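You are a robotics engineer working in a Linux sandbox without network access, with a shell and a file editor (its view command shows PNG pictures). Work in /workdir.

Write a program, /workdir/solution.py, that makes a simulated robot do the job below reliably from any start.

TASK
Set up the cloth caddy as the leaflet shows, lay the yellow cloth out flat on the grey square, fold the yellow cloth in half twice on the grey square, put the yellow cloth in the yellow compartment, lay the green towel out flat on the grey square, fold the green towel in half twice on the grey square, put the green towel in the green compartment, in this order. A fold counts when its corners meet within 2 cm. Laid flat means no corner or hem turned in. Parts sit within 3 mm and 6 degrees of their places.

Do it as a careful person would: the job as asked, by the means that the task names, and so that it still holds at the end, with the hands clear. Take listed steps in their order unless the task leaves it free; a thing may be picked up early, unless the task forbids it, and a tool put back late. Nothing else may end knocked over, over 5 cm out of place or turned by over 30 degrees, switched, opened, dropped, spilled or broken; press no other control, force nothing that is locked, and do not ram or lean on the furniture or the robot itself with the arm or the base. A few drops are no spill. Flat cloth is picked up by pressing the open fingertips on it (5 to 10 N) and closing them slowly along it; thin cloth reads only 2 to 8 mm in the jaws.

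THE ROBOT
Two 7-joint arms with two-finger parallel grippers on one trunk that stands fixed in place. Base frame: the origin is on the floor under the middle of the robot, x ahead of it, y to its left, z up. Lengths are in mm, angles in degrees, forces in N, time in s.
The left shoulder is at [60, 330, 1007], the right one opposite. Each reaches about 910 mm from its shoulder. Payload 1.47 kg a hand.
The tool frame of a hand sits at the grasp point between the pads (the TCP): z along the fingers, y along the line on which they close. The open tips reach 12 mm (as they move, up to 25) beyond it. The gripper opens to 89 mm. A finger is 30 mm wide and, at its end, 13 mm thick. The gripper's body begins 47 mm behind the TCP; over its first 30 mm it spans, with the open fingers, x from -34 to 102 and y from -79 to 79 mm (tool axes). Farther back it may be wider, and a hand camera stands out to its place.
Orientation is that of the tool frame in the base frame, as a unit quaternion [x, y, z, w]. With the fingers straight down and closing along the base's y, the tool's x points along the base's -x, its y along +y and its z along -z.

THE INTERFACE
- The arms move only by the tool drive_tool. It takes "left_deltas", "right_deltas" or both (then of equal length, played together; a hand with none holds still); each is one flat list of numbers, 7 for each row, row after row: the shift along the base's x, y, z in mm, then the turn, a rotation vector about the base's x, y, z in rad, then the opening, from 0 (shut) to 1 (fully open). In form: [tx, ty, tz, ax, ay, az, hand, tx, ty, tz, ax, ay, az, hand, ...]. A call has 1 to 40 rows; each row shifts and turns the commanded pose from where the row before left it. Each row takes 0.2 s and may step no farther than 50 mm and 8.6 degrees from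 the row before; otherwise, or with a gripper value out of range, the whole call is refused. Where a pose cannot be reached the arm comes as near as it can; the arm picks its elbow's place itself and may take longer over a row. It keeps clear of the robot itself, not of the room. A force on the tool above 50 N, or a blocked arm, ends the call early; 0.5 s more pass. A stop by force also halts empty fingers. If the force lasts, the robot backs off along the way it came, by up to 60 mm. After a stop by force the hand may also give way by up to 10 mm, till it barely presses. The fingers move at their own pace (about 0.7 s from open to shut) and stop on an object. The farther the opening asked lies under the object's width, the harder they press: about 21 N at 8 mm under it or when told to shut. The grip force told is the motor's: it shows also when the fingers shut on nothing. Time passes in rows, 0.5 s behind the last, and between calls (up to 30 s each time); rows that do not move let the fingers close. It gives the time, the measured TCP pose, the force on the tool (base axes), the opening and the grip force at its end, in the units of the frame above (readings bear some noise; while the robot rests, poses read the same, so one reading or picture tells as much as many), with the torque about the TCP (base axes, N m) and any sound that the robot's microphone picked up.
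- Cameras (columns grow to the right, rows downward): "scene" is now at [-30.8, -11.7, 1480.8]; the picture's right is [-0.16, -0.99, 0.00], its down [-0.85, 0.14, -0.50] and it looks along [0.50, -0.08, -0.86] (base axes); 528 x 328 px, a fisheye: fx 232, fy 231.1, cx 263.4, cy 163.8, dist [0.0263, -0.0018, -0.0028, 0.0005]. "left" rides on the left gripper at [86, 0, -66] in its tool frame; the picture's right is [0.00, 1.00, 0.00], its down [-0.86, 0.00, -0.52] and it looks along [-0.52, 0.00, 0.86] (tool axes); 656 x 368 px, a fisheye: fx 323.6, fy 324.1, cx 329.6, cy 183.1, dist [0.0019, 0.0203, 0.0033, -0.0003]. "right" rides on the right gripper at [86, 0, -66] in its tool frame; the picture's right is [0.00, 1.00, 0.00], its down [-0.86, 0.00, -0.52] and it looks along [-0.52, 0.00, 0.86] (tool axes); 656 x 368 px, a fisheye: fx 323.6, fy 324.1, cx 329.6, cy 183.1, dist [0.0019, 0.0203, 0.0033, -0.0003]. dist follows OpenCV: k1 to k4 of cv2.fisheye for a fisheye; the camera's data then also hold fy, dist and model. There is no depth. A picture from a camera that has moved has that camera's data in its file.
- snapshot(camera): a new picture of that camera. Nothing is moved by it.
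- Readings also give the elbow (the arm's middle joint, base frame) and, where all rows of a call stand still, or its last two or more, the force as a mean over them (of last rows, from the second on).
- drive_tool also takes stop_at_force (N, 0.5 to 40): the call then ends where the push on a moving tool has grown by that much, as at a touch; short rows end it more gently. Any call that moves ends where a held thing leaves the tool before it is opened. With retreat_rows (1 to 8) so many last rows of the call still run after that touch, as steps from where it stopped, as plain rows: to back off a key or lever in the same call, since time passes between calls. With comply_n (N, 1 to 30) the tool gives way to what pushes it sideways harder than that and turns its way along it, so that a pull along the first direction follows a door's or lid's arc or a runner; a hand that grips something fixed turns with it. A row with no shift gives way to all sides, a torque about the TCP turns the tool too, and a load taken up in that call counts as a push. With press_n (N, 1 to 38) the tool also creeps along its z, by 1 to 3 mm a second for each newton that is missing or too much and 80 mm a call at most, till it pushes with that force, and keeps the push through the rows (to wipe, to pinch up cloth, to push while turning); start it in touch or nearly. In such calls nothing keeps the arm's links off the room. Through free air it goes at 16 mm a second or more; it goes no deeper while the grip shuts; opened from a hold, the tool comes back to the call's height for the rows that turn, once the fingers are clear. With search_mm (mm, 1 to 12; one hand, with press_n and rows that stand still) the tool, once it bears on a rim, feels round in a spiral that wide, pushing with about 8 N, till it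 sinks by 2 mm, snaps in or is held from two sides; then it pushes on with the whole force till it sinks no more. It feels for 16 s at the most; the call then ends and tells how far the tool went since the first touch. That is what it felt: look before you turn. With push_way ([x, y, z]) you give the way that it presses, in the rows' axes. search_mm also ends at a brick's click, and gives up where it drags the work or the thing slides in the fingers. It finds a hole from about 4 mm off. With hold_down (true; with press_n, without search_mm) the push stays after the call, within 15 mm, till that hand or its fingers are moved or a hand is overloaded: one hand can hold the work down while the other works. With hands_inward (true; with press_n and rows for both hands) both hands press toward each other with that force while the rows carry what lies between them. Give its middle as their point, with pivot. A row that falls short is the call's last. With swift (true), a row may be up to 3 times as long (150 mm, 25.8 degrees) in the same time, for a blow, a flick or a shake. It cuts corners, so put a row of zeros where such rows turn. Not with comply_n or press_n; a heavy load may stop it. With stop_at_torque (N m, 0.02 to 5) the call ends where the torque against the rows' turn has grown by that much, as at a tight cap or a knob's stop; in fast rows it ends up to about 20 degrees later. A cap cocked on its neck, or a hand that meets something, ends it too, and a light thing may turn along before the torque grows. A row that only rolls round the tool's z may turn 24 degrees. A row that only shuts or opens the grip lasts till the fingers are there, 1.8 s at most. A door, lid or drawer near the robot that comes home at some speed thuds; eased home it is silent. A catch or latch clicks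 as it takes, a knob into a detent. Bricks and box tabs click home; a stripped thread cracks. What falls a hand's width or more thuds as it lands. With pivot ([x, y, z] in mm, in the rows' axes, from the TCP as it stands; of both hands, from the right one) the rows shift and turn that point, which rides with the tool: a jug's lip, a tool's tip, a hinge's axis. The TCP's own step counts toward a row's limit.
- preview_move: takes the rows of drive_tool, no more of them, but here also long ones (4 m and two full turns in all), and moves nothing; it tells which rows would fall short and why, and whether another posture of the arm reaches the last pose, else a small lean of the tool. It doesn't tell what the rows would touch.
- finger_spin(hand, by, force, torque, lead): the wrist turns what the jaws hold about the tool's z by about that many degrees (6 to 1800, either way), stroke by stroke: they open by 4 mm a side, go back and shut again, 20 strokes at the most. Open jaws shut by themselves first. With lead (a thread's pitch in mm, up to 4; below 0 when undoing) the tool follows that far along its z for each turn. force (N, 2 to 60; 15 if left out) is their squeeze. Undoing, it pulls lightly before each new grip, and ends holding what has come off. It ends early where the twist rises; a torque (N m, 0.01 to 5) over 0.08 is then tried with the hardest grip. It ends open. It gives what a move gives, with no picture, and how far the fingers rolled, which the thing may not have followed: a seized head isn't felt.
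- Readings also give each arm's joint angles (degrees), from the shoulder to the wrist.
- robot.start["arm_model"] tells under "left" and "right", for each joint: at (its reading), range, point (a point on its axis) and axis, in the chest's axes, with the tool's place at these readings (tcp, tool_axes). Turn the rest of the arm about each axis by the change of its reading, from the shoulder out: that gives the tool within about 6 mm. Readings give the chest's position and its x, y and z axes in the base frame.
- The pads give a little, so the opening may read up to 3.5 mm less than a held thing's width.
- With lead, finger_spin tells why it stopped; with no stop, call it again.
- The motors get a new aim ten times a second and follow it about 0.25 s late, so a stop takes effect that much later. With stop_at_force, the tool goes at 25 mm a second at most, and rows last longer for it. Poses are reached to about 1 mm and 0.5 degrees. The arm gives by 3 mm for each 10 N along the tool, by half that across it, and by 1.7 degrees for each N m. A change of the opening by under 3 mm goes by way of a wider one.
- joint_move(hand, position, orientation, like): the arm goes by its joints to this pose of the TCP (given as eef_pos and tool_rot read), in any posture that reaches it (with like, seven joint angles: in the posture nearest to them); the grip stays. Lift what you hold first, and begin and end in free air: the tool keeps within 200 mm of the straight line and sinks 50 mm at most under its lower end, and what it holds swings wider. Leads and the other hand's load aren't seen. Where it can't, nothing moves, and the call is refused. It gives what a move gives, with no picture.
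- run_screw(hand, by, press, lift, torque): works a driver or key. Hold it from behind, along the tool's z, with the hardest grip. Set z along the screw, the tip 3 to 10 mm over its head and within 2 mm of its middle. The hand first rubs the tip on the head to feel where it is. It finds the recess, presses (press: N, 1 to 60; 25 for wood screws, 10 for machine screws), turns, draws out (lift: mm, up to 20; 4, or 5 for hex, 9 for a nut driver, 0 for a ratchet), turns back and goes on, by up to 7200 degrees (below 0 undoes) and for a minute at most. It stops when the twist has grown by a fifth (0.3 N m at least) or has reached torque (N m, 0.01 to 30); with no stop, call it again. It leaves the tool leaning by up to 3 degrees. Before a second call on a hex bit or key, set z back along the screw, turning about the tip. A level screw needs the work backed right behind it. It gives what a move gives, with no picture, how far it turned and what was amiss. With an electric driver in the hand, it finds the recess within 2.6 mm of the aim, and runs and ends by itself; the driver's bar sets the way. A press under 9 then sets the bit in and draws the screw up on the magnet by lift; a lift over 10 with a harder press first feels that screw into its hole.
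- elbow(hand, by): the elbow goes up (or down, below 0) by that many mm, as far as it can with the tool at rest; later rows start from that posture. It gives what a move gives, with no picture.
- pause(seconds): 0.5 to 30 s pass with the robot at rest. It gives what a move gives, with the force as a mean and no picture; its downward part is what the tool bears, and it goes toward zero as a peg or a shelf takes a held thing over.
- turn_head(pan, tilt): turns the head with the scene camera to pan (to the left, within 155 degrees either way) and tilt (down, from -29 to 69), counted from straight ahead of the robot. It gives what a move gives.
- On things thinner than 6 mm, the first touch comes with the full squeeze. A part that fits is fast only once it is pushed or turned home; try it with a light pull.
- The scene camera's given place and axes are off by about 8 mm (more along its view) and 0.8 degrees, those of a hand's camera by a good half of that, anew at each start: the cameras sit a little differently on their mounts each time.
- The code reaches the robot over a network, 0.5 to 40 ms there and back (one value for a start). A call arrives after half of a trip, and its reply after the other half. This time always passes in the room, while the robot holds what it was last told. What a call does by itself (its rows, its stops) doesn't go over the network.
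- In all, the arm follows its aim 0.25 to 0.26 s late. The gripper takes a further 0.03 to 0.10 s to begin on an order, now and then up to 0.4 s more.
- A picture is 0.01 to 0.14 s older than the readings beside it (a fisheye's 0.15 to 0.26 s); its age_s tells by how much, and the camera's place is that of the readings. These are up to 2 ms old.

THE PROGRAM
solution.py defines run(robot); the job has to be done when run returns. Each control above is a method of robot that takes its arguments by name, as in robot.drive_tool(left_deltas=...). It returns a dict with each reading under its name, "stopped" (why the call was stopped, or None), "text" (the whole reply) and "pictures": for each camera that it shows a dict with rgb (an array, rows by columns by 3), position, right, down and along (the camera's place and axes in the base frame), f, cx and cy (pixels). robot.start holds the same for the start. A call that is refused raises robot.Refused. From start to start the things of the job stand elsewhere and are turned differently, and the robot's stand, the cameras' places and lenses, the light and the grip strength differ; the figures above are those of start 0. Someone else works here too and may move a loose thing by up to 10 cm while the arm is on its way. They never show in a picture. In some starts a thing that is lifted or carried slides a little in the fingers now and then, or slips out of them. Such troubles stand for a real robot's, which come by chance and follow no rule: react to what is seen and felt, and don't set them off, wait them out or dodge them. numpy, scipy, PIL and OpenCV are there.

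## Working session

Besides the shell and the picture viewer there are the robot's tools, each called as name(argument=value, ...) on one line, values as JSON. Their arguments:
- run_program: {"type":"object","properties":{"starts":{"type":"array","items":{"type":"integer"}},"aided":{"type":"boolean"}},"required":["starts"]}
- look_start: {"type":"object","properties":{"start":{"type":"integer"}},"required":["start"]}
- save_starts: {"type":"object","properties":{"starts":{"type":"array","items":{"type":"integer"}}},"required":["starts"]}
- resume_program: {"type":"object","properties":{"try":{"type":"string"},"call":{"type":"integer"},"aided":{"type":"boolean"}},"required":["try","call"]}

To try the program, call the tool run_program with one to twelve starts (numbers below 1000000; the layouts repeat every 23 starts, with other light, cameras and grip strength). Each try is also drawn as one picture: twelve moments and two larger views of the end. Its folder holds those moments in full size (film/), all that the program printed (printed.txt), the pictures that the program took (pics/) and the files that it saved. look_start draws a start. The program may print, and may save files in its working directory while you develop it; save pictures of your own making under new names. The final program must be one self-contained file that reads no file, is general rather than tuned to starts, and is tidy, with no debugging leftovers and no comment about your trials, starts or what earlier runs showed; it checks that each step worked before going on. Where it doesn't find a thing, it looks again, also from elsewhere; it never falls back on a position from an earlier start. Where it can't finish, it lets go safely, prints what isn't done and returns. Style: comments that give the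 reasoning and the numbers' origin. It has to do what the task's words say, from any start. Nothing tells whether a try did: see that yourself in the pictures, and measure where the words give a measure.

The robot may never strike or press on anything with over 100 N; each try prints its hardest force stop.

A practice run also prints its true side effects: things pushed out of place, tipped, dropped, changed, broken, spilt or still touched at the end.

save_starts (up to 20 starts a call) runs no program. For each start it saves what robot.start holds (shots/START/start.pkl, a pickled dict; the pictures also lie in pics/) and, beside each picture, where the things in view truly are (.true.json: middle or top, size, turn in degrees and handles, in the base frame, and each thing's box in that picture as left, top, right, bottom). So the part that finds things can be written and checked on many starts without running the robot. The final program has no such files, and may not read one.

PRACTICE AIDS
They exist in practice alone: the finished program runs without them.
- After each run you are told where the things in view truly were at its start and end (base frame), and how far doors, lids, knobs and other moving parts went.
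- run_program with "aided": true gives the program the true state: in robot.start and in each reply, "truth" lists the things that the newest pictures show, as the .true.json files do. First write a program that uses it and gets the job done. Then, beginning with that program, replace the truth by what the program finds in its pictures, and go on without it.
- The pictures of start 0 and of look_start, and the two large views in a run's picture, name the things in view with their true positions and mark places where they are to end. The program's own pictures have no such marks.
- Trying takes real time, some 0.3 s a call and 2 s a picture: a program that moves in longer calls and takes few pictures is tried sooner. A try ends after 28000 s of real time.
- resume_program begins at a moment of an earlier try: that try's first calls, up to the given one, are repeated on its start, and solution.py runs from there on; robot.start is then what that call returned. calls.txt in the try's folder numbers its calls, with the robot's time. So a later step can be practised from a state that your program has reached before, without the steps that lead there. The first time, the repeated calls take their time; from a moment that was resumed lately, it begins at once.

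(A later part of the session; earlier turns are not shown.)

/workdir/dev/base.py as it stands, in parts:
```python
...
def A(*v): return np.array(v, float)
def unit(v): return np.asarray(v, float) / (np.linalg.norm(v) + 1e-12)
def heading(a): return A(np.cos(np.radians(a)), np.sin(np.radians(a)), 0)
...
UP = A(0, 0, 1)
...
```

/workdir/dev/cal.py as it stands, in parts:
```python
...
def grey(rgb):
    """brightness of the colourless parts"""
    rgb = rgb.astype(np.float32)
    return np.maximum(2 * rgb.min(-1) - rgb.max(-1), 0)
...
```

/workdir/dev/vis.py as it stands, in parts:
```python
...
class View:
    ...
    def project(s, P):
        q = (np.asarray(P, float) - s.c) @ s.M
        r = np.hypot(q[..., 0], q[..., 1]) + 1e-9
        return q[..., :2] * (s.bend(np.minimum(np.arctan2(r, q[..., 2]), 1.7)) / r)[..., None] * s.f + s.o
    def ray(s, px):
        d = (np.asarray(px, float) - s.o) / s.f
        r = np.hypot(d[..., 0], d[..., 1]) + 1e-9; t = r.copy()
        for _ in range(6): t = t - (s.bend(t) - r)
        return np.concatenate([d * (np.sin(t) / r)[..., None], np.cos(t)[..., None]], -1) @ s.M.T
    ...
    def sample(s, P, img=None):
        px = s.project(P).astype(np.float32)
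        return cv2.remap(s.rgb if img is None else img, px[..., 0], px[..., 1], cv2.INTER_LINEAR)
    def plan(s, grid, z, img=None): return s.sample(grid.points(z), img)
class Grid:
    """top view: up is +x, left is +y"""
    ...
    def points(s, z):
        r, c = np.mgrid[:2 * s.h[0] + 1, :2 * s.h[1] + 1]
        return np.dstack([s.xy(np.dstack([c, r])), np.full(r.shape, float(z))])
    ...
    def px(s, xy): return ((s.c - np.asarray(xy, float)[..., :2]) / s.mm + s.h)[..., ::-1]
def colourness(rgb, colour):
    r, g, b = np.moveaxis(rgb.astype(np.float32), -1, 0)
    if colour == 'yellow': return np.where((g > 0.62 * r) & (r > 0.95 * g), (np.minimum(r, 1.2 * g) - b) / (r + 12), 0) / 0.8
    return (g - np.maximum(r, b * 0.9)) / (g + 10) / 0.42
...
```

```bash
cd /workdir; cat dev/cl5.py dev/xs.py dev/e11.py; cat dev/m3.py
```

```text
OTHER = {L: R, R: L}
def azim(h, p): return bearing(np.asarray(p)[:2] - A(60, 330 * SIDE[h]))
def radius(h, p): return float(np.linalg.norm(np.asarray(p)[:2] - A(60, 330 * SIDE[h])))
def wrap(a): return (a + 180) % 360 - 180
def in_range(h, p, yaw):
    mid = 180 + azim(h, p)
    return mid + wrap(yaw - mid)
def tip_pose(p, a, z): return A(p[0], p[1], z) - rot(a).apply(A(0, 0, 25))
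def reach_lean(h, p, yaw):
    return att(yaw, np.clip((radius(h, p) - 695) * 0.25, 0, 40), azim(h, p))
PARK = {L: (A(430, 400, 1000), att(190)), R: (A(430, -400, 1000), att(170))}
JAW = {'yellow': 46, 'green': 54}
SIZE = {'yellow': 262, 'green': 278}
def holds(b, h): return b.last[h + '_opening'] > 0.8
def quad(o):
    """corners: far-left, far-right, near-right, near-left"""
    a = np.radians((cv2.minAreaRect(o.astype(np.float32))[2] + 45) % 90 - 45)
    return np.array([o[np.argmax(o @ A(np.cos(a + t), np.sin(a + t)))] for t in np.radians([45, -45, -135, 135])])
def across(o, p, d):
    n = A(-d[1], d[0]); near = o[np.abs((o - p) @ n) < 1.5]; t = (near - p) @ d
    return p + d * t.min(), p + d * t.max()
def seams(rgb, mask):
    """strength of sharp brightness steps inside the cloth"""
    lum = np.log(cv2.GaussianBlur(rgb[..., 1].astype(np.float32), (0, 0), 1.2) + 8)
    g = np.hypot(cv2.Sobel(lum, cv2.CV_32F, 1, 0), cv2.Sobel(lum, cv2.CV_32F, 0, 1)) / 8
    return g * ndi.binary_erosion(mask, iterations=5)
def apart(p):
    gaps = []
    for h in (L, R):
        a = A(60, 330 * SIDE[h]); d = p[h] - a; t = np.clip((p[OTHER[h]] - a) @ d / (d @ d), 0, 1)
        gaps.append(np.linalg.norm(a + t * d - p[OTHER[h]]))
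    return min(gaps)
def dir2(a): return heading(a)[:2]
class Job:
    def __init__(s, b, sq, col):
        s.b = b; s.sq = sq; s.k = 0; s.col = col; s.jaw = JAW[col]; s.inset = 32; s.var = {}; s.way = 0; s.rng = np.random.default_rng(1)
    def look(s, h, c, height=400, tag=''):
        b = s.b; col = s.col
        far = max(0, radius(h, c) - 640)
        p, a = over(c[:2] - far * heading(azim(h, c))[:2], height, extra=np.degrees(np.arctan2(far, height)))
        b.path([{h: (p, a, 1.0), OTHER[h]: PARK[OTHER[h]]}], hold=3)
        for k in (L, R): b.untwist(k)
        v = b.view(h, 'top'); G = Grid(c, 260); m = cloth_mask(v, G, col, c); o = outline(m, G); cs = find_corners(o)
        sm = seams(v.plan(G, 742), m)
        for q in cs:
            spot = np.zeros(m.shape, np.uint8); cv2.circle(spot, tuple(int(x) for x in G.px(q['tip'] + 22 * q['inward'])), 26, 1, -1)
            q['seam'] = float(np.sort(sm[spot > 0])[-40]); q['cost'] += abs(q['angle'] - 90) / 15 + np.clip((q['seam'] - 0.018) * 60, 0, 2.5)
            if s.way: q['cost'] += np.clip(s.way * (q['tip'][0] - s.sq[0]) / 100, -0.8, 0.8)
        s.way = 0
        hull = cv2.approxPolyDP(cv2.convexHull(o.astype(np.float32)), 7, True)[:, 0]
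        for p in hull:
            i = int(np.argmin(np.linalg.norm(o - p, axis=1)))
            if all(np.linalg.norm(q['tip'] - p) > 30 for q in cs):
                t = o[(i + 18) % len(o)] - o[i - 18]; cs.append(dict(i=i, tip=o[i], inward=unit(A(-t[1], t[0])), cost=8.0))
        cs.sort(key=lambda q: q['cost'])
        s.k += 1; s.name = f'top{s.k:02d}{tag}.png'; draw(v, G, m, cs, s.name); s.G = G
        cen = G.xy(np.argwhere(m).mean(0)[::-1]); q4 = quad(o)
        sides = np.linalg.norm(q4 - np.roll(q4, -1, 0), axis=1); fill = m.sum() / cv2.contourArea(q4.astype(np.float32))
        log('look', s.k, tag, 'call', b.calls, 't', b.last['time'], 'area', int(m.sum()), 'centre', cen, 'sides', sides, 'fill', float(fill), 'seam', int((sm > 0.04).sum()))
        return dict(mask=m, outline=o, corners=cs, centre=cen, area=m.sum(), quad=q4, sides=sides, fill=fill, seam=(sm > 0.04).sum())
    def mark(s, spots):
        im = cv2.imread(s.name)
        for h, q in spots.items():
            p = tuple(int(x) for x in s.G.px(q['tip'] + s.inset * q['inward'])); cv2.putText(im, h[0].upper(), (p[0] - 5, p[1] + 5), 0, 0.6, (255, 0, 255), 2)
        cv2.imwrite(s.name, im)
    def pose(s, h, q):
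        """pinch place and attitude; q: tip, inward, off (wanted ridge angle), twist (turn to follow), more (extra inset)"""
        inward = bearing(q['inward']); jaw = q.get('jaw', s.jaw); twist = q.get('twist', 0); best = None
        if 'att' in q: return q['tip'] + q['inset'] * q['inward'], q['att']
        for off in np.arange(-45, 46, 15):
            if 'inset' in q: p = q['tip'] + q['inset'] * q['inward']
            else: p = q['tip'] + sum(dir2(inward + k) * (q.get('more', 0) + max(16, 3 + (jaw / 2 + 6) * abs(np.sin(np.radians(off - k))))) for k in (-45, 45))
            az = azim(h, p); out = az + (inward + off - az + 90) % 180 - 90
            lean = next((t for t in range(0, 33, 2) if radius(h, p - 290 * np.sin(np.radians(t)) * dir2(out)) < 706), 90)
            for flip in (0, 180):
                y = wrap(inward + off + flip - az - 180)
                cost = abs(off - q.get('off', 0)) / 15 + lean / 5 + max(abs(y), abs(y + twist)) / 200 + max(0, abs(y) - 150) / 3 + max(0, abs(y + twist) - 150) / 8
                if best is None or cost < best[0]: best = (cost, p, att(az + 180 + np.clip(y, -168, 168), min(lean, 32), out))
        return best[1:]
    def hover(s, h, q):
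        p, a = s.pose(h, q)
        return tip_pose(p, a, TABLE + 90), a, q.get('jaw', s.jaw) / 89
    def refine(s, h, q, within):
        v = s.b.view(h, 'near'); G = Grid(q['tip'], within + 40)
        m = v.plan(G, 742, colourness(cv2.GaussianBlur(v.rgb, (0, 0), 0.8), s.col)) > 0.5
        if m.sum() < 500: return None
        cs = [e for e in find_corners(outline(m, G), 22) if np.linalg.norm(e['tip'] - q['tip']) < within and e['inward'] @ q['inward'] > 0.6]
        if cs:
            e = min(cs, key=lambda e: np.linalg.norm(e['tip'] - q['tip']) + 4 * e['cost']); return dict(q, tip=e['tip'], inward=e['inward'])
        c, r = G.px(q['tip'] + s.inset * q['inward']).astype(int)
        return q if m[r, c] else None
    def take(s, h, q, f=7, within=45):
        b = s.b; q = dict(q, jaw=q.get('jaw', s.jaw))
        for attempt in range(3):
            if np.linalg.norm(s.hover(h, q)[0] - b.p[h]) > 3: b.move(h, *s.hover(h, q))
            if 'angle' in q:
                q = s.refine(h, q, within)
                if q is None: log('  lost'); return None
            p, a = s.pose(h, q)
            lift = 15 * np.sin(np.radians(np.linalg.norm(a[1:]))) + q.get('thick', 0)
            ways = [{h: s.hover(h, q)}] if abs(a[0] - b.a[h][0]) > 40 else []
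            b.path(ways + [{h: (tip_pose(p, a, TABLE + 45), a)}, {h: (tip_pose(p, a, TABLE + lift + 9),)}])
            b.move(h, tip_pose(p, a, TABLE - 8), stop_at_force=3)
            r = b.rows({h: [[0] * 6 + [g] for g in list(np.linspace(q['jaw'] - 9, 14, 3) / 89) + [0, 0]]}, press_n=f, push_way=[0, 0, -1]); b.g[h] = 0
            b.move(h, b.p[h] + A(0, 0, 14))
            log('  pinch', h, r[h + '_eef_pos'], a, 'open', r[h + '_opening'], b.last[h + '_opening'])
            if holds(b, h): return q
            q = dict(q, jaw=q['jaw'] + 5, more=q.get('more', 0) + 3)
            if 'inset' in q: q['inset'] += 5
    def release(s, hands):
        b = s.b
        b.grip(hands, 0.45, 1)
        b.path([{h: (b.p[h] + A(0, 0, 110),) for h in hands}])
    def unpinch(s, shift, f=4, jaw=None):
        """the pinch run backwards"""
        b = s.b; n = 4; jaw = (jaw or s.jaw) + 2
        b.rows({h: [[0] * 7] * 4 + [[*(shift[h] / n), 0, 0, 0, 0, g / 89] for g in np.linspace(max(b.last[h + '_opening'] + 6, 14), jaw, n)] for h in shift}, press_n=f, push_way=[0, 0, -1])
        log('  unpinch', *[x for h in shift for x in (b.pos(h), b.last[h + '_ft_force'][2], b.last[h + '_opening'])])
        for h in shift: b.g[h] = jaw / 89
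        b.path([{h: (b.p[h] + A(0, 0, 110),) for h in shift}])
    def trail(s, h, yaw):
        b = s.b; k = SIDE[h]; x = 560
        P = lambda y, z: A(x, s.sq[1] + k * y, TABLE + z)
        first = A(*(b.p[h][:2] * 0.7 + P(0, 0)[:2] * 0.3), TABLE + 300)
        b.path([{h: (first, att(yaw, 20, azim(h, first)))}, {h: (P(-60, 390), att(yaw, 30, -k * 70))}, {h: (P(-135, 385), att(yaw, 40, -k * 70))}], hold=0)
        if not holds(b, h): return False
        b.path([{h: (P(-80, 320),)}, {h: (P(20, 215), att(yaw, 30, -k * 80))}, {h: (P(140, 70),)}, {h: (P(220, 36), att(yaw, 20, -k * 90))}], step=45)
        return holds(b, h)
    def pairs(s, st):
        o = st['outline']; cs = st['corners']; side = SIZE[s.col]; best = None
        spread = np.clip(st['area'] / side ** 2, 0, 1)
        for q in cs:
            for e in cs:
                d = q['tip'] - e['tip']; n = np.linalg.norm(d); d = d / (n + 1e-9)
                p = {L: q['tip'] + s.inset * q['inward'], R: e['tip'] + s.inset * e['inward']}
                far = max(radius(h, p[h]) for h in p)
                if not 105 < n < side * 1.17 or d[1] < -0.25 or far > 775: continue
                i, j = sorted((q['i'], e['i']))
                dev = min(np.abs(cross2(arc - q['tip'], d)).max() for arc in (o[i:j], np.vstack([o[j:], o[:i]])))
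                between = np.degrees(np.arccos(np.clip(q['inward'] @ e['inward'], -1, 1)))
                c1, c2 = sorted((min(q['cost'], 8.5), min(e['cost'], 8.5)))
                cost = c1 + 0.7 * c2 + min(dev / 9, 3) + abs(between - 90) / 22 + spread * abs(n - side) / 18 + max(0, far - 715) / 25 + 0.7 * (1 - d[1])
                if best is None or cost < best[0]: best = (cost, {L: q, R: e})
        return best
    def spread(s, sp, heap):
        b = s.b; sq = s.sq; n = SIZE[s.col]; V = s.var
        d = unit(sp[L]['tip'] - sp[R]['tip']); turn = wrap(90 - bearing(d))
        way = 1 if (sp[L]['inward'] + sp[R]['inward']) @ A(d[1], -d[0]) < 0 else -1
        twist = lambda h, q: turn + np.clip(wrap(bearing(A(-way, -SIDE[h])) - bearing(q['inward']) - turn), -50, 50)
        sp = {h: dict(q, twist=twist(h, q), off=-SIDE[h] * way * 45) for h, q in sp.items()}
        p = {h: s.pose(h, sp[h])[0] for h in sp}; crowded = apart(p) < 160
        b.path([{L: s.hover(L, sp[L]), R: PARK[R] if crowded else s.hover(R, sp[R])}])
        q = s.take(L, sp[L])
        if q is None: return False
        yaw = {L: b.a[L][0] + twist(L, q)}
        if crowded:
            arm = b.p[L][:2] - p[R]; r = max(0.92 * np.linalg.norm(arm), 172)
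            for part in np.linspace(0, 1, 11):
                to = p[R] + r * dir2(bearing(arm) + part * turn)
                if apart({L: to, R: p[R]}) > 168: break
            log('  swing', float(part * turn))
            b.move(L, A(*to, TABLE + 60), reach_lean(L, to, b.a[L][0] + part * twist(L, q)) + att(0, 10, -90), step=25)
        q = s.take(R, sp[R], within=85 if crowded else 45)
        if q is None: return False
        yaw[R] = b.a[R][0] + twist(R, q)
        for h in (L, R):
            mid = 180 + azim(h, A(500 if way < 0 else 700, sq[1] + SIDE[h] * 110)); yaw[h] = np.clip(yaw[h], mid - 165, mid + 165)
        w = np.linalg.norm(b.p[L] - b.p[R])
        if heap:
            d = unit(b.p[L][:2] - b.p[R][:2]); mid = (b.p[L][:2] + b.p[R][:2]) / 2; reach = abs(d[0]) * n / 2
            mid[0] = np.clip(mid[0], 425 + reach, 745 - reach); mid[1] = max(mid[1], sq[1] - 160 + d[1] * n / 2)
            low = lambda w: {h: (A(*(mid + SIDE[h] * d * w / 2), TABLE + 75), reach_lean(h, mid + SIDE[h] * d * w / 2, b.a[h][0]) + att(0, 8, -90 * SIDE[h])) for h in (L, R)}
            b.path([low(w)]); b.path([low(n)], stop_at_force=2)
            w = np.linalg.norm(b.pos(L) - b.pos(R)); log('  low', float(w))
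            if w > n - 6:
                b.path([{h: (b.p[h] - A(0, 0, 35),) for h in (L, R)}]); return False
        def both(x, z, w, lean, out=15):
            return {h: (A(x, sq[1] + SIDE[h] * w / 2, TABLE + z), att(yaw[h]) + att(0, lean, 0) + att(0, out, -90 * SIDE[h])) for h in (L, R)}
        w = min(w - 8, n - 50)
        b.path([{h: (b.p[h] + A(0, 0, 100),) for h in (L, R)}, both(580, 340, w, 10)])
        for h in (L, R): b.sync(h)
        b.path([both(580, 340, n + 10, 10)], stop_at_force=1.5)
        w0 = w; w = b.p[L][1] - b.p[R][1]; log('  way', way, 'turn', float(turn), 'stretched', float(w0), float(w), b.last['left_opening'], b.last['right_opening'])
        if not (holds(b, L) and holds(b, R)) or w > n + 4: return False
        w -= 5; out = np.clip((175 - w) / 3, 0, 15)
        end = 597 + way * (n / 2 - 14); tilt = way * 12
        def at(t, z, k=0):
            x = end + way * t
            return both(x, z, w, (1 - k) * max(15, (x - 500) / 9) + k * tilt, (1 - k) * 12 + k * out)
        b.path([at(-130, n + 60)], hold=3)
        b.path([at(-170, n + 60), at(-250, n + 55), at(-290, n + 30), at(-240, n - 40), at(-160, n - 130, 0.4), at(-95, 68, 0.8), at(-60, 46, 1), at(-30, 38, 1), at(0, 33, 1)], step=140, turn=20, swift=True, hold=1)
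        s.way = way
        if max(b.p[h][2] for h in (L, R)) > TABLE + 50: return False
        if out > 4: s.release([L, R]); return True
        if way < 0: b.path([both(end - 4, 32, w, 0, 0)], step=10)
        s.unpinch({h: A(0, SIDE[h] * s.jaw * 0.3) for h in (L, R)})
        return True
    def put_down(s):
        b = s.b; held = [h for h in (L, R) if b.g[h] == 0 and holds(b, h)]
        if not held or b.p[held[0]][2] < TABLE + 100: return s.release([L, R])
        h = OTHER[held[0]]
        b.path([{h: (None, None, 0.6)}, {h: PARK[h]}])
        s.trail(held[0], 180); s.release(held[:1])
    def flat(s, st):
        sharp = sum(any(np.linalg.norm(e['tip'] - p) < 10 and 60 < e.get('angle', 0) < 106 for e in st['corners']) for p in st['quad'])
        n = SIZE[s.col]
        return sharp == 4 and 0.96 < st['fill'] < 1.06 and st['sides'].min() > 0.92 * n and st['area'] > 0.93 * n * n and st['seam'] < 400
    def flatten(s, c, limit, stop=True):
        b = s.b; eye = L; tag = ''; areas = []; n = SIZE[s.col]
        while True:
            st = s.look(eye, c, tag=tag); c = st['centre']; eye = R; areas.append(st['area'] / n ** 2)
            if s.flat(st):
                log('FLAT')
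                if stop: return st
            if b.last['time'] > limit: return None
            away = abs(c[1] - s.sq[1]) > 130 or not 490 < c[0] < 720
            best = None if away else s.pairs(st)
            stuck = len(areas) > 2 and max(areas[-3:]) < 0.66 and areas[-1] < areas[-3] + 0.08
            if best and best[0] < 17 and not stuck:
                log('  pair', best[0]); s.mark(best[1]); tag = '_s'
                if s.spread(best[1], areas[-1] < 0.7): c = s.sq
                else: s.put_down(); tag = '_x'; c = s.sq
                continue
            good = [q for q in st['corners'] if radius(L, q['tip'] + 30 * q['inward']) < 765 and q['tip'][0] > 420]
            if stuck: good.sort(key=lambda q: -np.linalg.norm(q['tip'] - c)); areas = []
            if good: q = good[0]
            else:
                p = max([p for p in st['outline'][::5] if radius(L, p) < 790], key=lambda p: np.linalg.norm(p - c))
                q = dict(tip=p, inward=unit(c - p), inset=38)
            s.mark({L: q}); b.go(right=PARK[R]); tag = '_t'
            if s.take(L, q):
                if away:
                    to = A(590, s.sq[1] + 10) + 125 * unit(A(570, s.sq[1]) - c); a = b.a[L][0] + np.clip(wrap(bearing(c - to) - bearing(q['inward'])), -60, 60); mid = 180 + azim(L, to); tag = '_d'
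                    b.path([{L: (b.p[L] + A(0, 0, 15),)}, {L: (A(*to, TABLE + 45), att(np.clip(a, mid - 165, mid + 165)))}], step=35); c = to + 110 * unit(c - to)
                elif s.trail(L, s.rng.choice([150, 240, 270])): c = A(560, s.sq[1] + 60)
            else: eye = L
            s.release([L])
    def lay(s, at, half, hands):
        b = s.b
        b.path([at(-half - 75, half + 45, 0)], hold=3, step=35)
        b.snap('scene', 'hang')
        b.path([at(-half - 55, half + 25, 0), at(-half + 12, half - 25, 0.2), at(-70, 65, 0.6), at(-35, 45, 1), at(-12, 39, 1), at(0, 38, 1)], step=140, turn=20, swift=True, hold=1)
        b.grip(hands, 0.3, 1)
        b.path([at(30, 42, 1), at(40, 110, 1)], step=20)
    def fold1(s, st):
        b = s.b; q = st['quad']; o = st['outline']; C = A(600, s.sq[1] + 5)
        u = unit(q[0] + q[1] - q[2] - q[3]); d = A(-u[1], u[0]); sp = {}
        for h, edge in ((L, (q[0] + q[3]) / 2), (R, (q[1] + q[2]) / 2)):
            tip = across(o, edge, d)[1 if h == L else 0]
            sp[h] = dict(tip=tip, inward=-SIDE[h] * d, inset=18, att=att(bearing(d)))
        half = (st['sides'][1] + st['sides'][3]) / 4; s.mark(sp)
        b.path([{h: s.hover(h, sp[h]) for h in sp}])
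        if not (s.take(L, sp[L]) and s.take(R, sp[R])): return log('missed')
        w = np.linalg.norm(b.p[L] - b.p[R])
        def both(c, z, w, turn, lean=0): return {h: (A(*(c + dir2(90 + turn) * SIDE[h] * w / 2), TABLE + z), att(90 + turn, lean, turn)) for h in (L, R)}
        c = (b.p[L] + b.p[R])[:2] / 2
        b.path([both(c, half + 50, w - 3, 0)], step=30)
        b.path([both(c, half + 50, w + 30, 0)], stop_at_force=1.5)
        w2 = b.p[L][1] - b.p[R][1] - 4; log('w', float(w), float(w2)); w = w2
        s.lay(lambda t, z, k: both(C - dir2(50) * (half / 2 - 12 + t), z, w, 50, 28 + 7 * k), half, [L, R])
        return True
    def fold2(s, st):
        b = s.b; o = st['outline']; C = A(600, s.sq[1] - 10)
        (cx, cy), (l1, l2), ang = cv2.minAreaRect(o.astype(np.float32)); ang += 90 * (l1 > l2); ang = 50 + (ang - 50 + 90) % 180 - 90
        u = dir2(ang); half = max(l1, l2) / 2; log('strip', l1, l2, ang)
        near, far = across(o, A(cx, cy), u); jaw = s.jaw + 6
        sp = {L: dict(tip=far, inward=-u, inset=18, jaw=jaw, thick=3, att=att(180 + ang, 10, 180 + ang)),
              R: dict(tip=near, inward=u, inset=20, jaw=jaw, thick=6, att=att(ang, 12, ang))}
        s.mark(sp)
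        hv = {h: s.hover(h, sp[h]) for h in sp}
        b.path([{L: (hv[L][0] + A(0, 100, 60), *hv[L][1:]), R: (hv[R][0] + A(0, -100, 60), *hv[R][1:])}, hv])
        if not (s.take(L, sp[L], f=9) and s.take(R, sp[R], f=9)): return log('missed')
        w = np.linalg.norm(b.p[L] - b.p[R]); c = (b.p[L] + b.p[R])[:2] / 2
        def both(c, z, w, ang, lean=0):
            return {h: (A(*(c + dir2(ang) * SIDE[h] * w / 2), TABLE + z), att(ang + 180 * (h == L), 11, ang + 180 * (h == L)) + att(0, lean, 0)) for h in (L, R)}
        b.path([both(c, half + 50, w, ang), both(c, half + 50, w, 90)], step=30)
        b.path([both(c, half + 50, w + 25, 90)], stop_at_force=1.5)
        w2 = b.p[L][1] - b.p[R][1] - 3; log('w', float(w), float(w2)); w = w2
        s.lay(lambda t, z, k: both(C - A(half / 2 - 12 + t, 0), z, w, 90, 15 + 20 * k), half, [L, R])
        b.path([{L: (b.p[L] + A(0, 100, 60),), R: (b.p[R] + A(0, -100, 60),)}])
        return True
    def stow(s, st, box, floor):
        b = s.b; q = st['quad']; u = unit(q[0] + q[1] - q[2] - q[3]); V = s.var; c = q.mean(0); a = att(V['yaw'])
        if V['stow'] == 'mid':
            sp = dict(tip=c, inward=u, inset=0, jaw=V['jaw'], thick=14, att=att(V['yaw'] + bearing(u))); s.mark({R: sp})
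            if not s.take(R, sp, f=10): return log('missed')
            P = lambda z: {R: (A(box[0], box[1], TABLE + z), a)}
            b.path([{R: (b.p[R] + A(0, 0, 100),)}, P(150)], step=25, hold=2); b.snap('scene', 'stow')
            b.path([P(floor + 38)], step=15)
            s.unpinch({R: A(0, 0)}, jaw=V['jaw'])
        else:
            tip = across(st['outline'], c, u)[1]
            sp = dict(tip=tip, inward=-u, inset=20, jaw=V['jaw'], thick=14, att=att(180 + bearing(u))); s.mark({R: sp})
            if not s.take(R, sp, f=10): return log('missed')
            P = lambda x, z: {R: (A(box[0] + x, box[1], TABLE + floor + z), att(180, 8, 0))}
            b.path([{R: (b.p[R] + A(-50, 0, 150),)}, P(-70, 200)], step=25, hold=3); b.snap('scene', 'stow')
            b.path([P(-62, 155), P(-35, 130), P(5, 90), P(35, 55), P(52, 38)], step=20)
            s.unpinch({R: A(0, 0)}, jaw=V['jaw'])

XS = [[442, 135], [531, 92], [383, 81], [457, 69], [453, 92], [440, 141], [384, 72], [438, 149], [380, 92], [481, 114], [388, 48], [453, 90], [384, 72], [454, 88], [440, 142], [434, 160], [423, 187], [363, 146], [444, 127], [456, 78], [438, 146], [452, 95], [457, 68]]

def run(robot):
    b = Bot(robot); b.truth = robot.start['truth']
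    k = XS.index([int(x) for x in robot.start['left_eef_pos'][:2]]) % 12
    col = 'yellow' if k % 2 == 0 else 'green'; name = 'yellow cloth' if k % 2 == 0 else 'green towel'
    c = np.array(b.true(name)['centre']); sq = np.array(b.true('grey square')['top']); y = np.array(b.true('yellow cloth')['centre'])
    div = np.array(b.true('divider')['centre'])
    J = Job(b, sq, col); J.var = [dict(stow='mid', jaw=72, yaw=180), dict(stow='mid', jaw=72, yaw=90), dict(stow='mid', jaw=50, yaw=90), dict(stow='edge', jaw=50, yaw=180), dict(stow='mid', jaw=50, yaw=180), dict(stow='edge', jaw=50, yaw=180)][k // 2]; log(col, J.var)
    b.go(left=PARK[L], right=PARK[R], hold=3); b.snap('scene')
    survey(b, sq)
    for p, height, yaw, extra in ((sq + A(15, -300, 0), 340, 90, 0), (sq + A(15, -390, 0), 220, 90, 0), (sq + A(-20, -500, 0), 330, 90, 0), (div, 230, 180, 0), (sq + A(-80, -500, 0), 230, 180, 0)):
        b.go(right=over(p, height, yaw, extra), hold=4); b.snap(R, 'parts')
    b.go(right=PARK[R])
    if col == 'green':
        b.path([{L: (A(y[0], y[1], 850), att(180), 0.7)}, {L: (A(y[0], y[1], 775),)}]); b.grip(L, 0, 1)
        b.path([{L: (A(y[0], y[1], 900),)}, {L: (A(560, sq[1] + 540, 900),)}, {L: (A(560, sq[1] + 520, 820),)}]); b.grip(L, 0.7, 1)
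        b.path([{L: (A(520, sq[1] + 500, 1000),)}])
    st = J.flatten(c, 250)
    if st is None or not J.fold1(st): return
    st = J.look(R, A(600, sq[1]), 360, 'fold1')
    if not J.fold2(st): return
    st = J.look(R, A(600, sq[1] - 10), 280, 'fold2')
    J.stow(st, A(600, sq[1] - 40), 0)
    st = J.look(R, A(600, sq[1] - 40), 280, 'moved')
    box = A(526 if col == 'yellow' else 714, sq[1] - 295)
    J.stow(st, box, 4)
    J.look(R, box, 280, 'stowed')
import sys, cv2, numpy as np, glob
# m3.py run scale starts... : one row per start of its top*.png
run, sc = sys.argv[1], float(sys.argv[2]); rows=[]
for k in sys.argv[3:]:
    ims=[]
    for f in sorted(glob.glob(f'/workdir/runs/{run}_start{k}/top*.png')):
        im=cv2.imread(f); c=im.shape[0]//2; im=im[c-215:c+215,c-215:c+215].copy()
        cv2.putText(im,k+':'+f.split('/')[-1][3:-4],(4,24),0,0.8,(0,0,255),2); ims.append(cv2.resize(im,None,fx=sc,fy=sc,interpolation=cv2.INTER_AREA))
    n=int(1950//ims[0].shape[1])
    for i in range(0,len(ims),n): rows.append(np.hstack(ims[i:i+n]))
W=max(r.shape[1] for r in rows)
cv2.imwrite('/workdir/dev/m.png',np.vstack([np.pad(r,((0,0),(0,W-r.shape[1]),(0,0))) for r in rows]))
```

```bash
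cd /workdir; ls runs/016_start0 runs/016_start2 | head -120; cat > dev/v1.py <<'E'
import pickle,glob,cv2,numpy as np,sys
k=sys.argv[1]
fs=sorted(glob.glob(f'/workdir/runs/016_start{k}/snap_*_parts.pkl'))
ims=[pickle.load(open(f,'rb'))['pictures']['right']['rgb'][...,::-1] for f in fs]
sc=pickle.load(open(f'/workdir/runs/016_start{k}/snap_001_scene.pkl','rb'))['pictures']['scene']['rgb'][...,::-1]
ims.append(cv2.resize(sc,(656,368)))
cv2.imwrite('/workdir/dev/t.png',np.vstack([np.hstack(ims[:3]),np.hstack(ims[3:])]))
for t in pickle.load(open(fs[1],'rb'))['truth']: print(t)
E
python3 dev/v1.py 2
```

```text
runs/016_start0:
calls.txt
film
film.png
fix.pkl
log.txt
pics
printed.txt
snap_001_scene.pkl
snap_002_cal.pkl
snap_003_cal.pkl
snap_004_cal.pkl
snap_005_cal.pkl
snap_006_cal.pkl
snap_007_cal.pkl
snap_008_cal.pkl
snap_009_cal.pkl
snap_010_parts.pkl
snap_011_parts.pkl
snap_012_parts.pkl
snap_013_parts.pkl
snap_014_parts.pkl
snap_015_top.pkl
snap_016_near.pkl
snap_017_near.pkl
snap_018_top.pkl
snap_019_near.pkl
snap_020_near.pkl
snap_021_top.pkl
snap_022_hang.pkl
snap_023_top.pkl
snap_024_hang.pkl
snap_025_top.pkl
snap_026_stow.pkl
snap_027_top.pkl
snap_028_stow.pkl
snap_029_top.pkl
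solution.py
top01.png
top02_d.png
top03_s.png
top04fold1.png
top05fold2.png
top06moved.png
top07stowed.png

runs/016_start2:
calls.txt
film
film.png
fix.pkl
log.txt
pics
printed.txt
snap_001_scene.pkl
snap_002_cal.pkl
snap_003_cal.pkl
snap_004_cal.pkl
snap_005_cal.pkl
snap_006_cal.pkl
snap_007_cal.pkl
snap_008_cal.pkl
snap_009_cal.pkl
snap_010_parts.pkl
snap_011_parts.pkl
snap_012_parts.pkl
snap_013_parts.pkl
snap_014_parts.pkl
snap_015_top.pkl
snap_016_near.pkl
snap_017_near.pkl
snap_018_top.pkl
snap_019_near.pkl
snap_020_near.pkl
snap_021_top.pkl
snap_022_near.pkl
snap_023_near.pkl
snap_024_near.pkl
snap_025_near.pkl
snap_026_top.pkl
snap_027_hang.pkl
snap_028_top.pkl
snap_029_hang.pkl
snap_030_top.pkl
snap_031_stow.pkl
snap_032_top.pkl
snap_033_stow.pkl
snap_034_top.pkl
solution.py
top01.png
top02_d.png
top03_s.png
top04_s.png
top05fold1.png
top06fold2.png
top07moved.png
top08stowed.png
{'name': 'divider', 'centre': [714.0, -561.0, 770.0], 'size': [178.0, 4.0, 50.0], 'yaw': 34.0, 'tilt': 0, 'foot_top_z': [745.0, 795.0]}
{'name': 'yellow marker peg', 'centre': [417.0, -567.0, 761.0], 'size': [22.0, 22.0, 42.0], 'yaw': -145.0, 'tilt': 0, 'foot_top_z': [740.0, 782.0]}
{'name': 'green marker peg', 'centre': [548.0, -619.0, 751.0], 'size': [22.0, 22.0, 42.0], 'yaw': -39.0, 'tilt': 90, 'foot_top_z': [738.0, 764.0]}
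{'name': 'yellow cloth', 'centre': [536.0, 214.0, 755.0], 'corners': [[448.0, 141.0, 741.0], [645.0, 147.0, 775.0], [639.0, 290.0, 744.0], [403.0, 290.0, 741.0]], 'top_z': 789.0}
{'name': 'grey square', 'top': [605.0, -55.0, 740.0], 'size': [350.0, 350.0], 'yaw': -90.0}
{'name': 'yellow compartment', 'top': [526.0, -350.0, 744.0], 'size': [176.0, 178.0], 'yaw': -90.0}
{'name': 'green towel', 'centre': [789.0, 264.0, 757.0], 'corners': [[774.0, 146.0, 745.0], [920.0, 263.0, 743.0], [792.0, 373.0, 753.0], [700.0, 158.0, 744.0]], 'top_z': 798.0}
{'name': 'green compartment', 'top': [714.0, -350.0, 744.0], 'size': [176.0, 178.0], 'yaw': -90.0}
{'name': 'cloth caddy', 'centre': [620.0, -363.0, 762.0], 'size': [214.0, 376.0, 45.0], 'yaw': -90.0, 'tilt': 0, 'foot_top_z': [740.0, 785.0]}
{'name': 'marker holder', 'centre': [568.0, -562.0, 749.0], 'size': [40.0, 100.0, 18.0], 'yaw': -123.0, 'tilt': 0, 'foot_top_z': [740.0, 758.0]}
{'name': 'slotted rest', 'centre': [714.0, -561.0, 748.0], 'size': [100.0, 40.0, 16.0], 'yaw': 34.0, 'tilt': 0, 'foot_top_z': [740.0, 756.0]}
{'name': 'leaflet', 'centre': [931.0, -230.0, 873.0], 'size': [420.0, 193.0, 265.0], 'yaw': -93.0, 'tilt': 0, 'foot_top_z': [740.0, 1005.0]}
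```

View /workdir/dev/t.png

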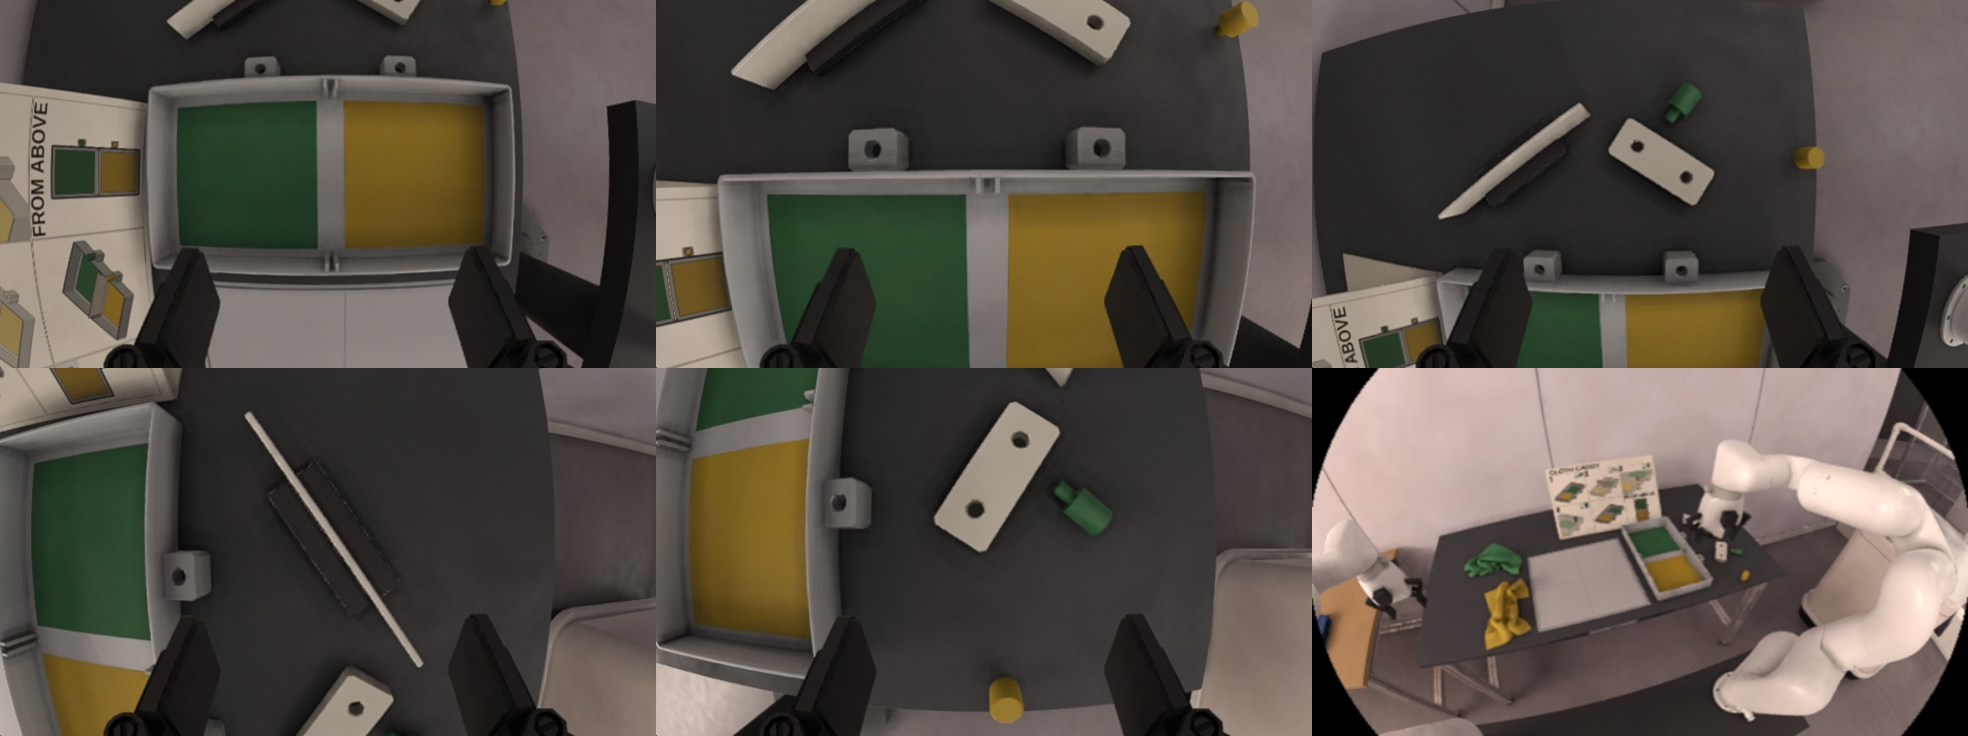

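```bash
cd /workdir; cat > dev/lib.py <<'E'
import pickle,glob,sys,os
os.chdir('/tmp')
exec(open('/workdir/dev/base.py').read()); exec(open('/workdir/dev/vis.py').read()); exec(open('/workdir/dev/cal.py').read())
def load(k,run='016',tag='parts',hand='right'):
    fix=pickle.load(open(f'/workdir/runs/{run}_start{k}/fix.pkl','rb'))
    fs=sorted(glob.glob(f'/workdir/runs/{run}_start{k}/snap_*_{tag}.pkl'))
    S=[pickle.load(open(f,'rb')) for f in fs]
    T={}
    for s in S:
        for t in s.get('truth',[]): T[t['name']]=t
    return [View(next(iter(s['pictures'].values())),fix[next(iter(s['pictures']))]) for s in S],T
E
cat > dev/v2.py <<'E'
exec(open('/workdir/dev/lib.py').read())
V,T=load(sys.argv[1]); c=A(*T['cloth caddy']['centre']); print(c)
rows=[]
for z in (785,780,775,770,765):
    r=[]
    for p in ((620,c[1]-75),(526,c[1]-95),(714,c[1]-95)):
        G=Grid(p,30,0.25)
        for v in (V[0],V[1],V[2]) if p[0]==620 else (V[1],V[3 if p[0]>600 else 4]):
            im=v.plan(G,z)[...,::-1].copy(); im=cv2.convertScaleAbs(im,alpha=1.5)
            cv2.line(im,(120,0),(120,240),(0,0,255),1); cv2.line(im,(0,120),(240,120),(0,0,255),1); cv2.putText(im,str(z),(2,14),0,0.5,(0,255,255),1)
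            r.append(im)
    rows.append(np.hstack(r))
cv2.imwrite('/workdir/dev/t.png',np.vstack(rows))
E
python3 dev/v2.py 2
```

```text
[ 620. -363.  762.]
```

View /workdir/dev/t.png

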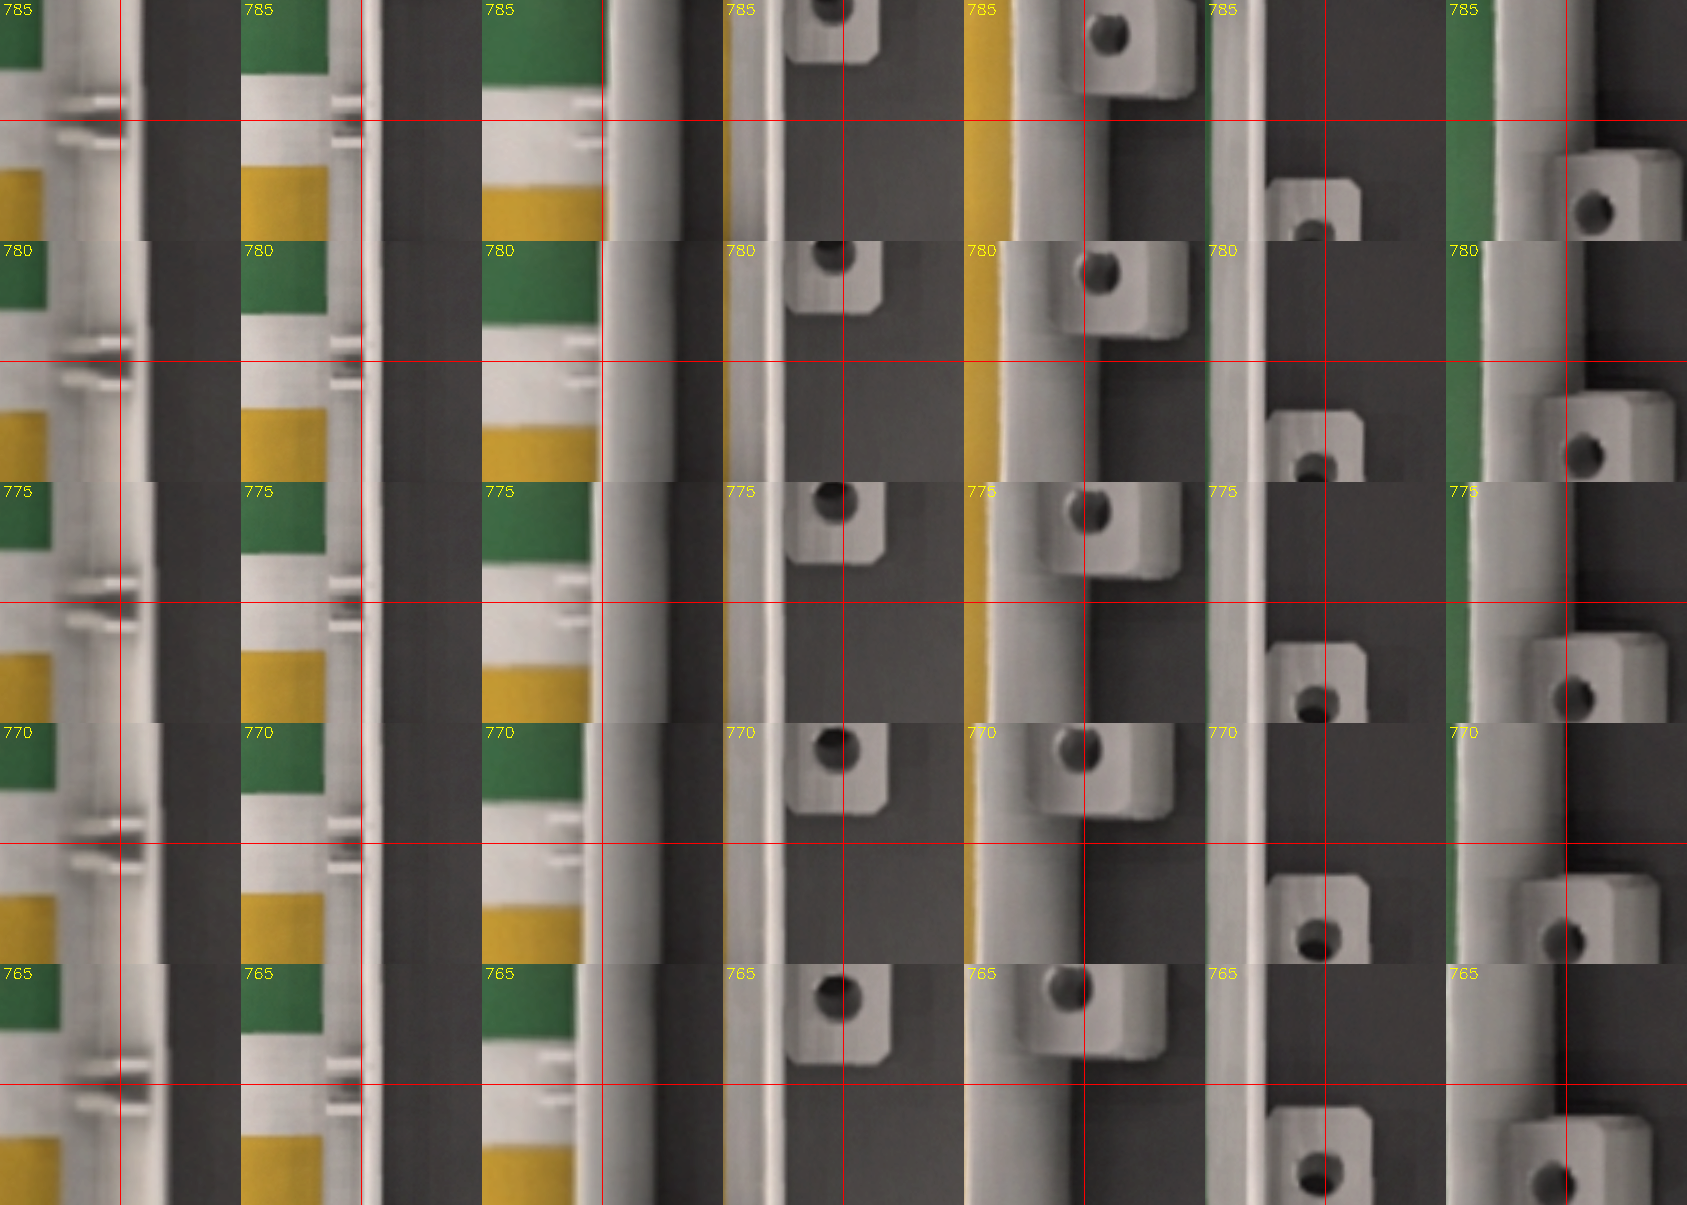

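```bash
cd /workdir; cat > dev/v3.py <<'E'
exec(open('/workdir/dev/lib.py').read())
np.set_printoptions(precision=2,suppress=True,linewidth=200)
def tri(rays):
    M=sum(np.eye(3)-np.outer(d,d) for c,d in rays); return np.linalg.solve(M,sum((np.eye(3)-np.outer(d,d))@c for c,d in rays))
def ring(v,p,z,r=5.4):
    G=Grid(p,12,0.25); im=v.plan(G,z,grey(v.rgb))
    a=np.radians(np.arange(0,360,10)); d=np.c_[np.cos(a),np.sin(a),0*a]
    c=G.points(z)[24:-24:2,24:-24:2].reshape(-1,3)
    img=grey(v.rgb)
    sc=np.median(v.sample(c[:,None]+d*(r+1.5),img)-v.sample(c[:,None]+d*(r-1.5),img),axis=1)
    c=c[sc.argmax()]
    t=np.arange(3,8.5,0.1)
    prof=v.sample(c+d[:,None]*t[:,None],img); k=ndi.gaussian_filter1d(prof,3,axis=1,order=1,mode='nearest').argmax(1)
    P=(c+d*t[k][:,None])[:,:2]
    f=least_squares(lambda x:np.linalg.norm(P-x[:2],axis=1)-x[2],[*c[:2],r],loss='cauchy',f_scale=0.3).x
    return A(f[0],f[1],z),f[2]
def sdf(P,c,ax,dim):
    q=P-c; t=q@ax; r=np.linalg.norm(q-t[...,None]*ax,axis=-1)
    def cyl(rad,a,b):
        u=r-rad; w=np.maximum(a-t,t-b); return np.minimum(np.maximum(u,w),0)+np.hypot(np.maximum(u,0),np.maximum(w,0))
    return np.minimum(cyl(dim[0],0,dim[1]),cyl(dim[2],1,dim[3]))
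from skimage import measure
E
python3 -c "import skimage" ; sed -i '$d' dev/v3.py; cat >> dev/v3.py <<'E'
def edge_rays(v,col,p):
    img=colourness(cv2.GaussianBlur(v.rgb,(0,0),0.5),col); px=v.project(p); x0,y0=int(px[0])-50,int(px[1])-50
    if x0<-20 or y0<-20 or x0>576 or y0>288: return None
    rgb=cv2.getRectSubPix(v.rgb,(101,101),(x0+50,y0+50)).astype(np.float32)
    r,g,b=np.moveaxis(rgb,-1,0); ch=(g+r)/2-b if col=='yellow' else g-(r+b)/2
    big=cv2.resize(ch,None,fx=4,fy=4,interpolation=cv2.INTER_CUBIC)
    m=big>0.5*cv2.dilate(big,np.ones((17,17))); m&=big>0.25*big[190:210,190:210].mean()
    lab,n=ndi.label(m); 
    if lab[200,200]==0: return None
    c=max(cv2.findContours((lab==lab[200,200]).astype(np.uint8),0,1)[0],key=len)[::6,0]
    return v.c,v.ray((c+0.5)/4-0.5+[x0,y0])
for k in range(12):
    V,T=load(k); cy=T['grey square']['top'][1]-295
    out=[]
    for x,vi in ((549,4),(691,3)):
        rays=[];rs=[]
        for v in (V[0],V[1],V[2],V[vi]):
            p=A(x,cy-107,770); px=v.project(p)
            if not(10<px[0]<646 and 10<px[1]<300): continue
            c,r=ring(v,p,770); rays.append((v.c,unit(c-v.c))); rs.append(r)
        out+= [tri(rays)-A(620,cy,0),np.median(rs)]
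    print(k,*out)
    for col in ('yellow','green'):
        t=T[col+' marker peg']; p=A(*t['centre'])+A(0,0,8*(t['tilt']==0))
        rays=[r for r in (edge_rays(v,col,p) for v in V[2:]) if r is not None]
        if len(rays)<2: continue
        def res(x):
            ax=-UP if t['tilt']==0 else heading(x[7]); c=x[:3]
            return np.concatenate([sdf(o+d[:,None]*(((c-o)@d.T)[:,None,None]+np.arange(-40,60,0.5)[:,None]),c,ax,x[3:7]).min(1) for o,d in rays])
        f=min((least_squares(res,[*(p+(A(0,0,13) if t['tilt']==0 else -18*heading(a))),11,26,5,42,a],loss='soft_l1',f_scale=0.5) for a in ((0,) if t['tilt']==0 else range(0,360,60))),key=lambda f:f.cost)
        x=f.x; ax=-UP if t['tilt']==0 else heading(x[7])
        print('    ',col,t['tilt'],len(rays),x[:3]+21*ax-A(*t['centre']),x[3:],round(np.median(abs(f.fun)),2))
E
python3 dev/v3.py
```

```text
0 [ -70.48 -107.92  770.1 ] 5.587422789178403 [  69.72 -107.86  770.04] 5.365323155299043
     yellow 0 2 [ 0.06 -1.17 -1.77] [10.88 26.84  3.54 39.39  0.  ] 0.28
     green 0 2 [-0.27 -1.09 -2.22] [10.78 26.14  5.   42.    0.  ] 0.22
1 [ -71.43 -107.25  769.98] 5.328217652170374 [  68.6  -107.27  770.28] 5.317612570911205
     yellow 0 2 [-0.47  0.07  0.51] [ 10.91  25.31 -69.89  42.     0.  ] 0.29
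     green 0 2 [3.56 0.88 8.09] [10.24 25.67 -0.24 32.46  0.  ] 0.18
2 [ -70.57 -106.91  770.3 ] 5.50671277362482 [  69.39 -106.78  770.38] 5.454816503724189
     yellow 0 2 [2.24 1.14 3.36] [10.71 26.03  4.3  40.2   0.  ] 0.11
     green 90 2 [0.06 0.81 0.61] [10.71 26.63  4.79 40.88 51.78] 0.11
3 [ -71.1  -107.87  769.82] 5.541068680988725 [  69.07 -107.83  769.81] 5.485586674820137
     yellow 0 2 [-0.7  -0.4   1.82] [10.66 29.46  5.   42.    0.  ] 0.31
     green 0 2 [ -5.83  -0.37 -11.54] [11.4  26.58 -0.57 35.06  0.  ] 0.29
4 [ -70.69 -107.11  770.56] 5.4772273122575035 [  69.27 -107.3   771.34] 5.431579549699937
     yellow 0 2 [-0.29 -0.8  -2.1 ] [11.01 25.44  5.   42.    0.  ] 0.26
     green 0 2 [-4.5   0.48 -9.5 ] [11.17 26.71  4.99 42.45  0.  ] 0.27
5 [ -71.23 -107.46  769.99] 5.63447034982897 [  68.83 -107.56  770.33] 5.393898358742401
     yellow 90 2 [-0.76  0.2   0.75] [10.65 27.49  4.81 41.34 99.79] 0.12
     green 0 2 [-0.15  0.47  0.69] [   10.51    27.3      4.64 -1168.28     0.  ] 0.19
6 [ -70.98 -107.72  769.52] 5.634267063624335 [  69.39 -107.58  769.8 ] 5.572596903998986
     yellow 90 2 [-0.9   0.22 -1.63] [ 10.8   27.68   4.84  41.04 261.87] 0.11
     green 0 2 [-0.56  0.08 -0.12] [10.65 26.74  5.   42.    0.  ] 0.19
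7 [ -71.09 -107.47  770.01] 5.345340556577425 [  69.29 -107.46  769.59] 5.384196438822191
     yellow 0 2 [-0.86  0.04  3.07] [10.77 25.67  5.   42.    0.  ] 0.19
     green 90 2 [-0.7  -0.69 -0.2 ] [10.69 27.36  4.91 41.04 94.  ] 0.2
8 [ -70.48 -106.97  769.71] 5.387746686409682 [  69.9  -106.92  769.36] 5.300384261391049
     yellow 0 2 [-0.49  0.35 -0.8 ] [10.86 26.69  5.   42.    0.  ] 0.13
     green 0 2 [-2.53  1.   -5.58] [10.91 26.02  3.87 40.97  0.  ] 0.13
9 [ -70.15 -106.97  770.05] 5.647364288638315 [  70.07 -107.14  770.16] 5.3912568102113125
     yellow 0 2 [-0.15  0.37 -1.5 ] [10.72 25.12  3.49 38.41  0.  ] 0.22
     green 0 3 [-0.09  0.22 -0.34] [ 10.56  26.14   3.24 -31.92   0.  ] 0.19
10 [ -70.76 -106.93  769.58] 5.524608762555115 [  69.29 -107.06  769.77] 5.436006036112906
     yellow 0 2 [2.74 1.48 4.8 ] [10.66 25.65  4.26 41.2   0.  ] 0.14
     green 0 2 [-1.11  0.57 -0.29] [10.48 26.71  4.37 42.    0.  ] 0.2
11 [ -70.07 -106.92  770.69] 5.446468086808654 [  70.13 -106.97  771.36] 5.263153318383811
     yellow 0 2 [0.46 0.75 3.26] [10.72 26.45  6.08 42.33  0.  ] 0.19
     green 0 2 [-0.12 -0.36 -0.22] [10.75 26.4   2.85 45.52  0.  ] 0.2Traceback (most recent call last):
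  File "<string>", line 1, in <module>
    import skimage
ModuleNotFoundError: No module named 'skimage'
```

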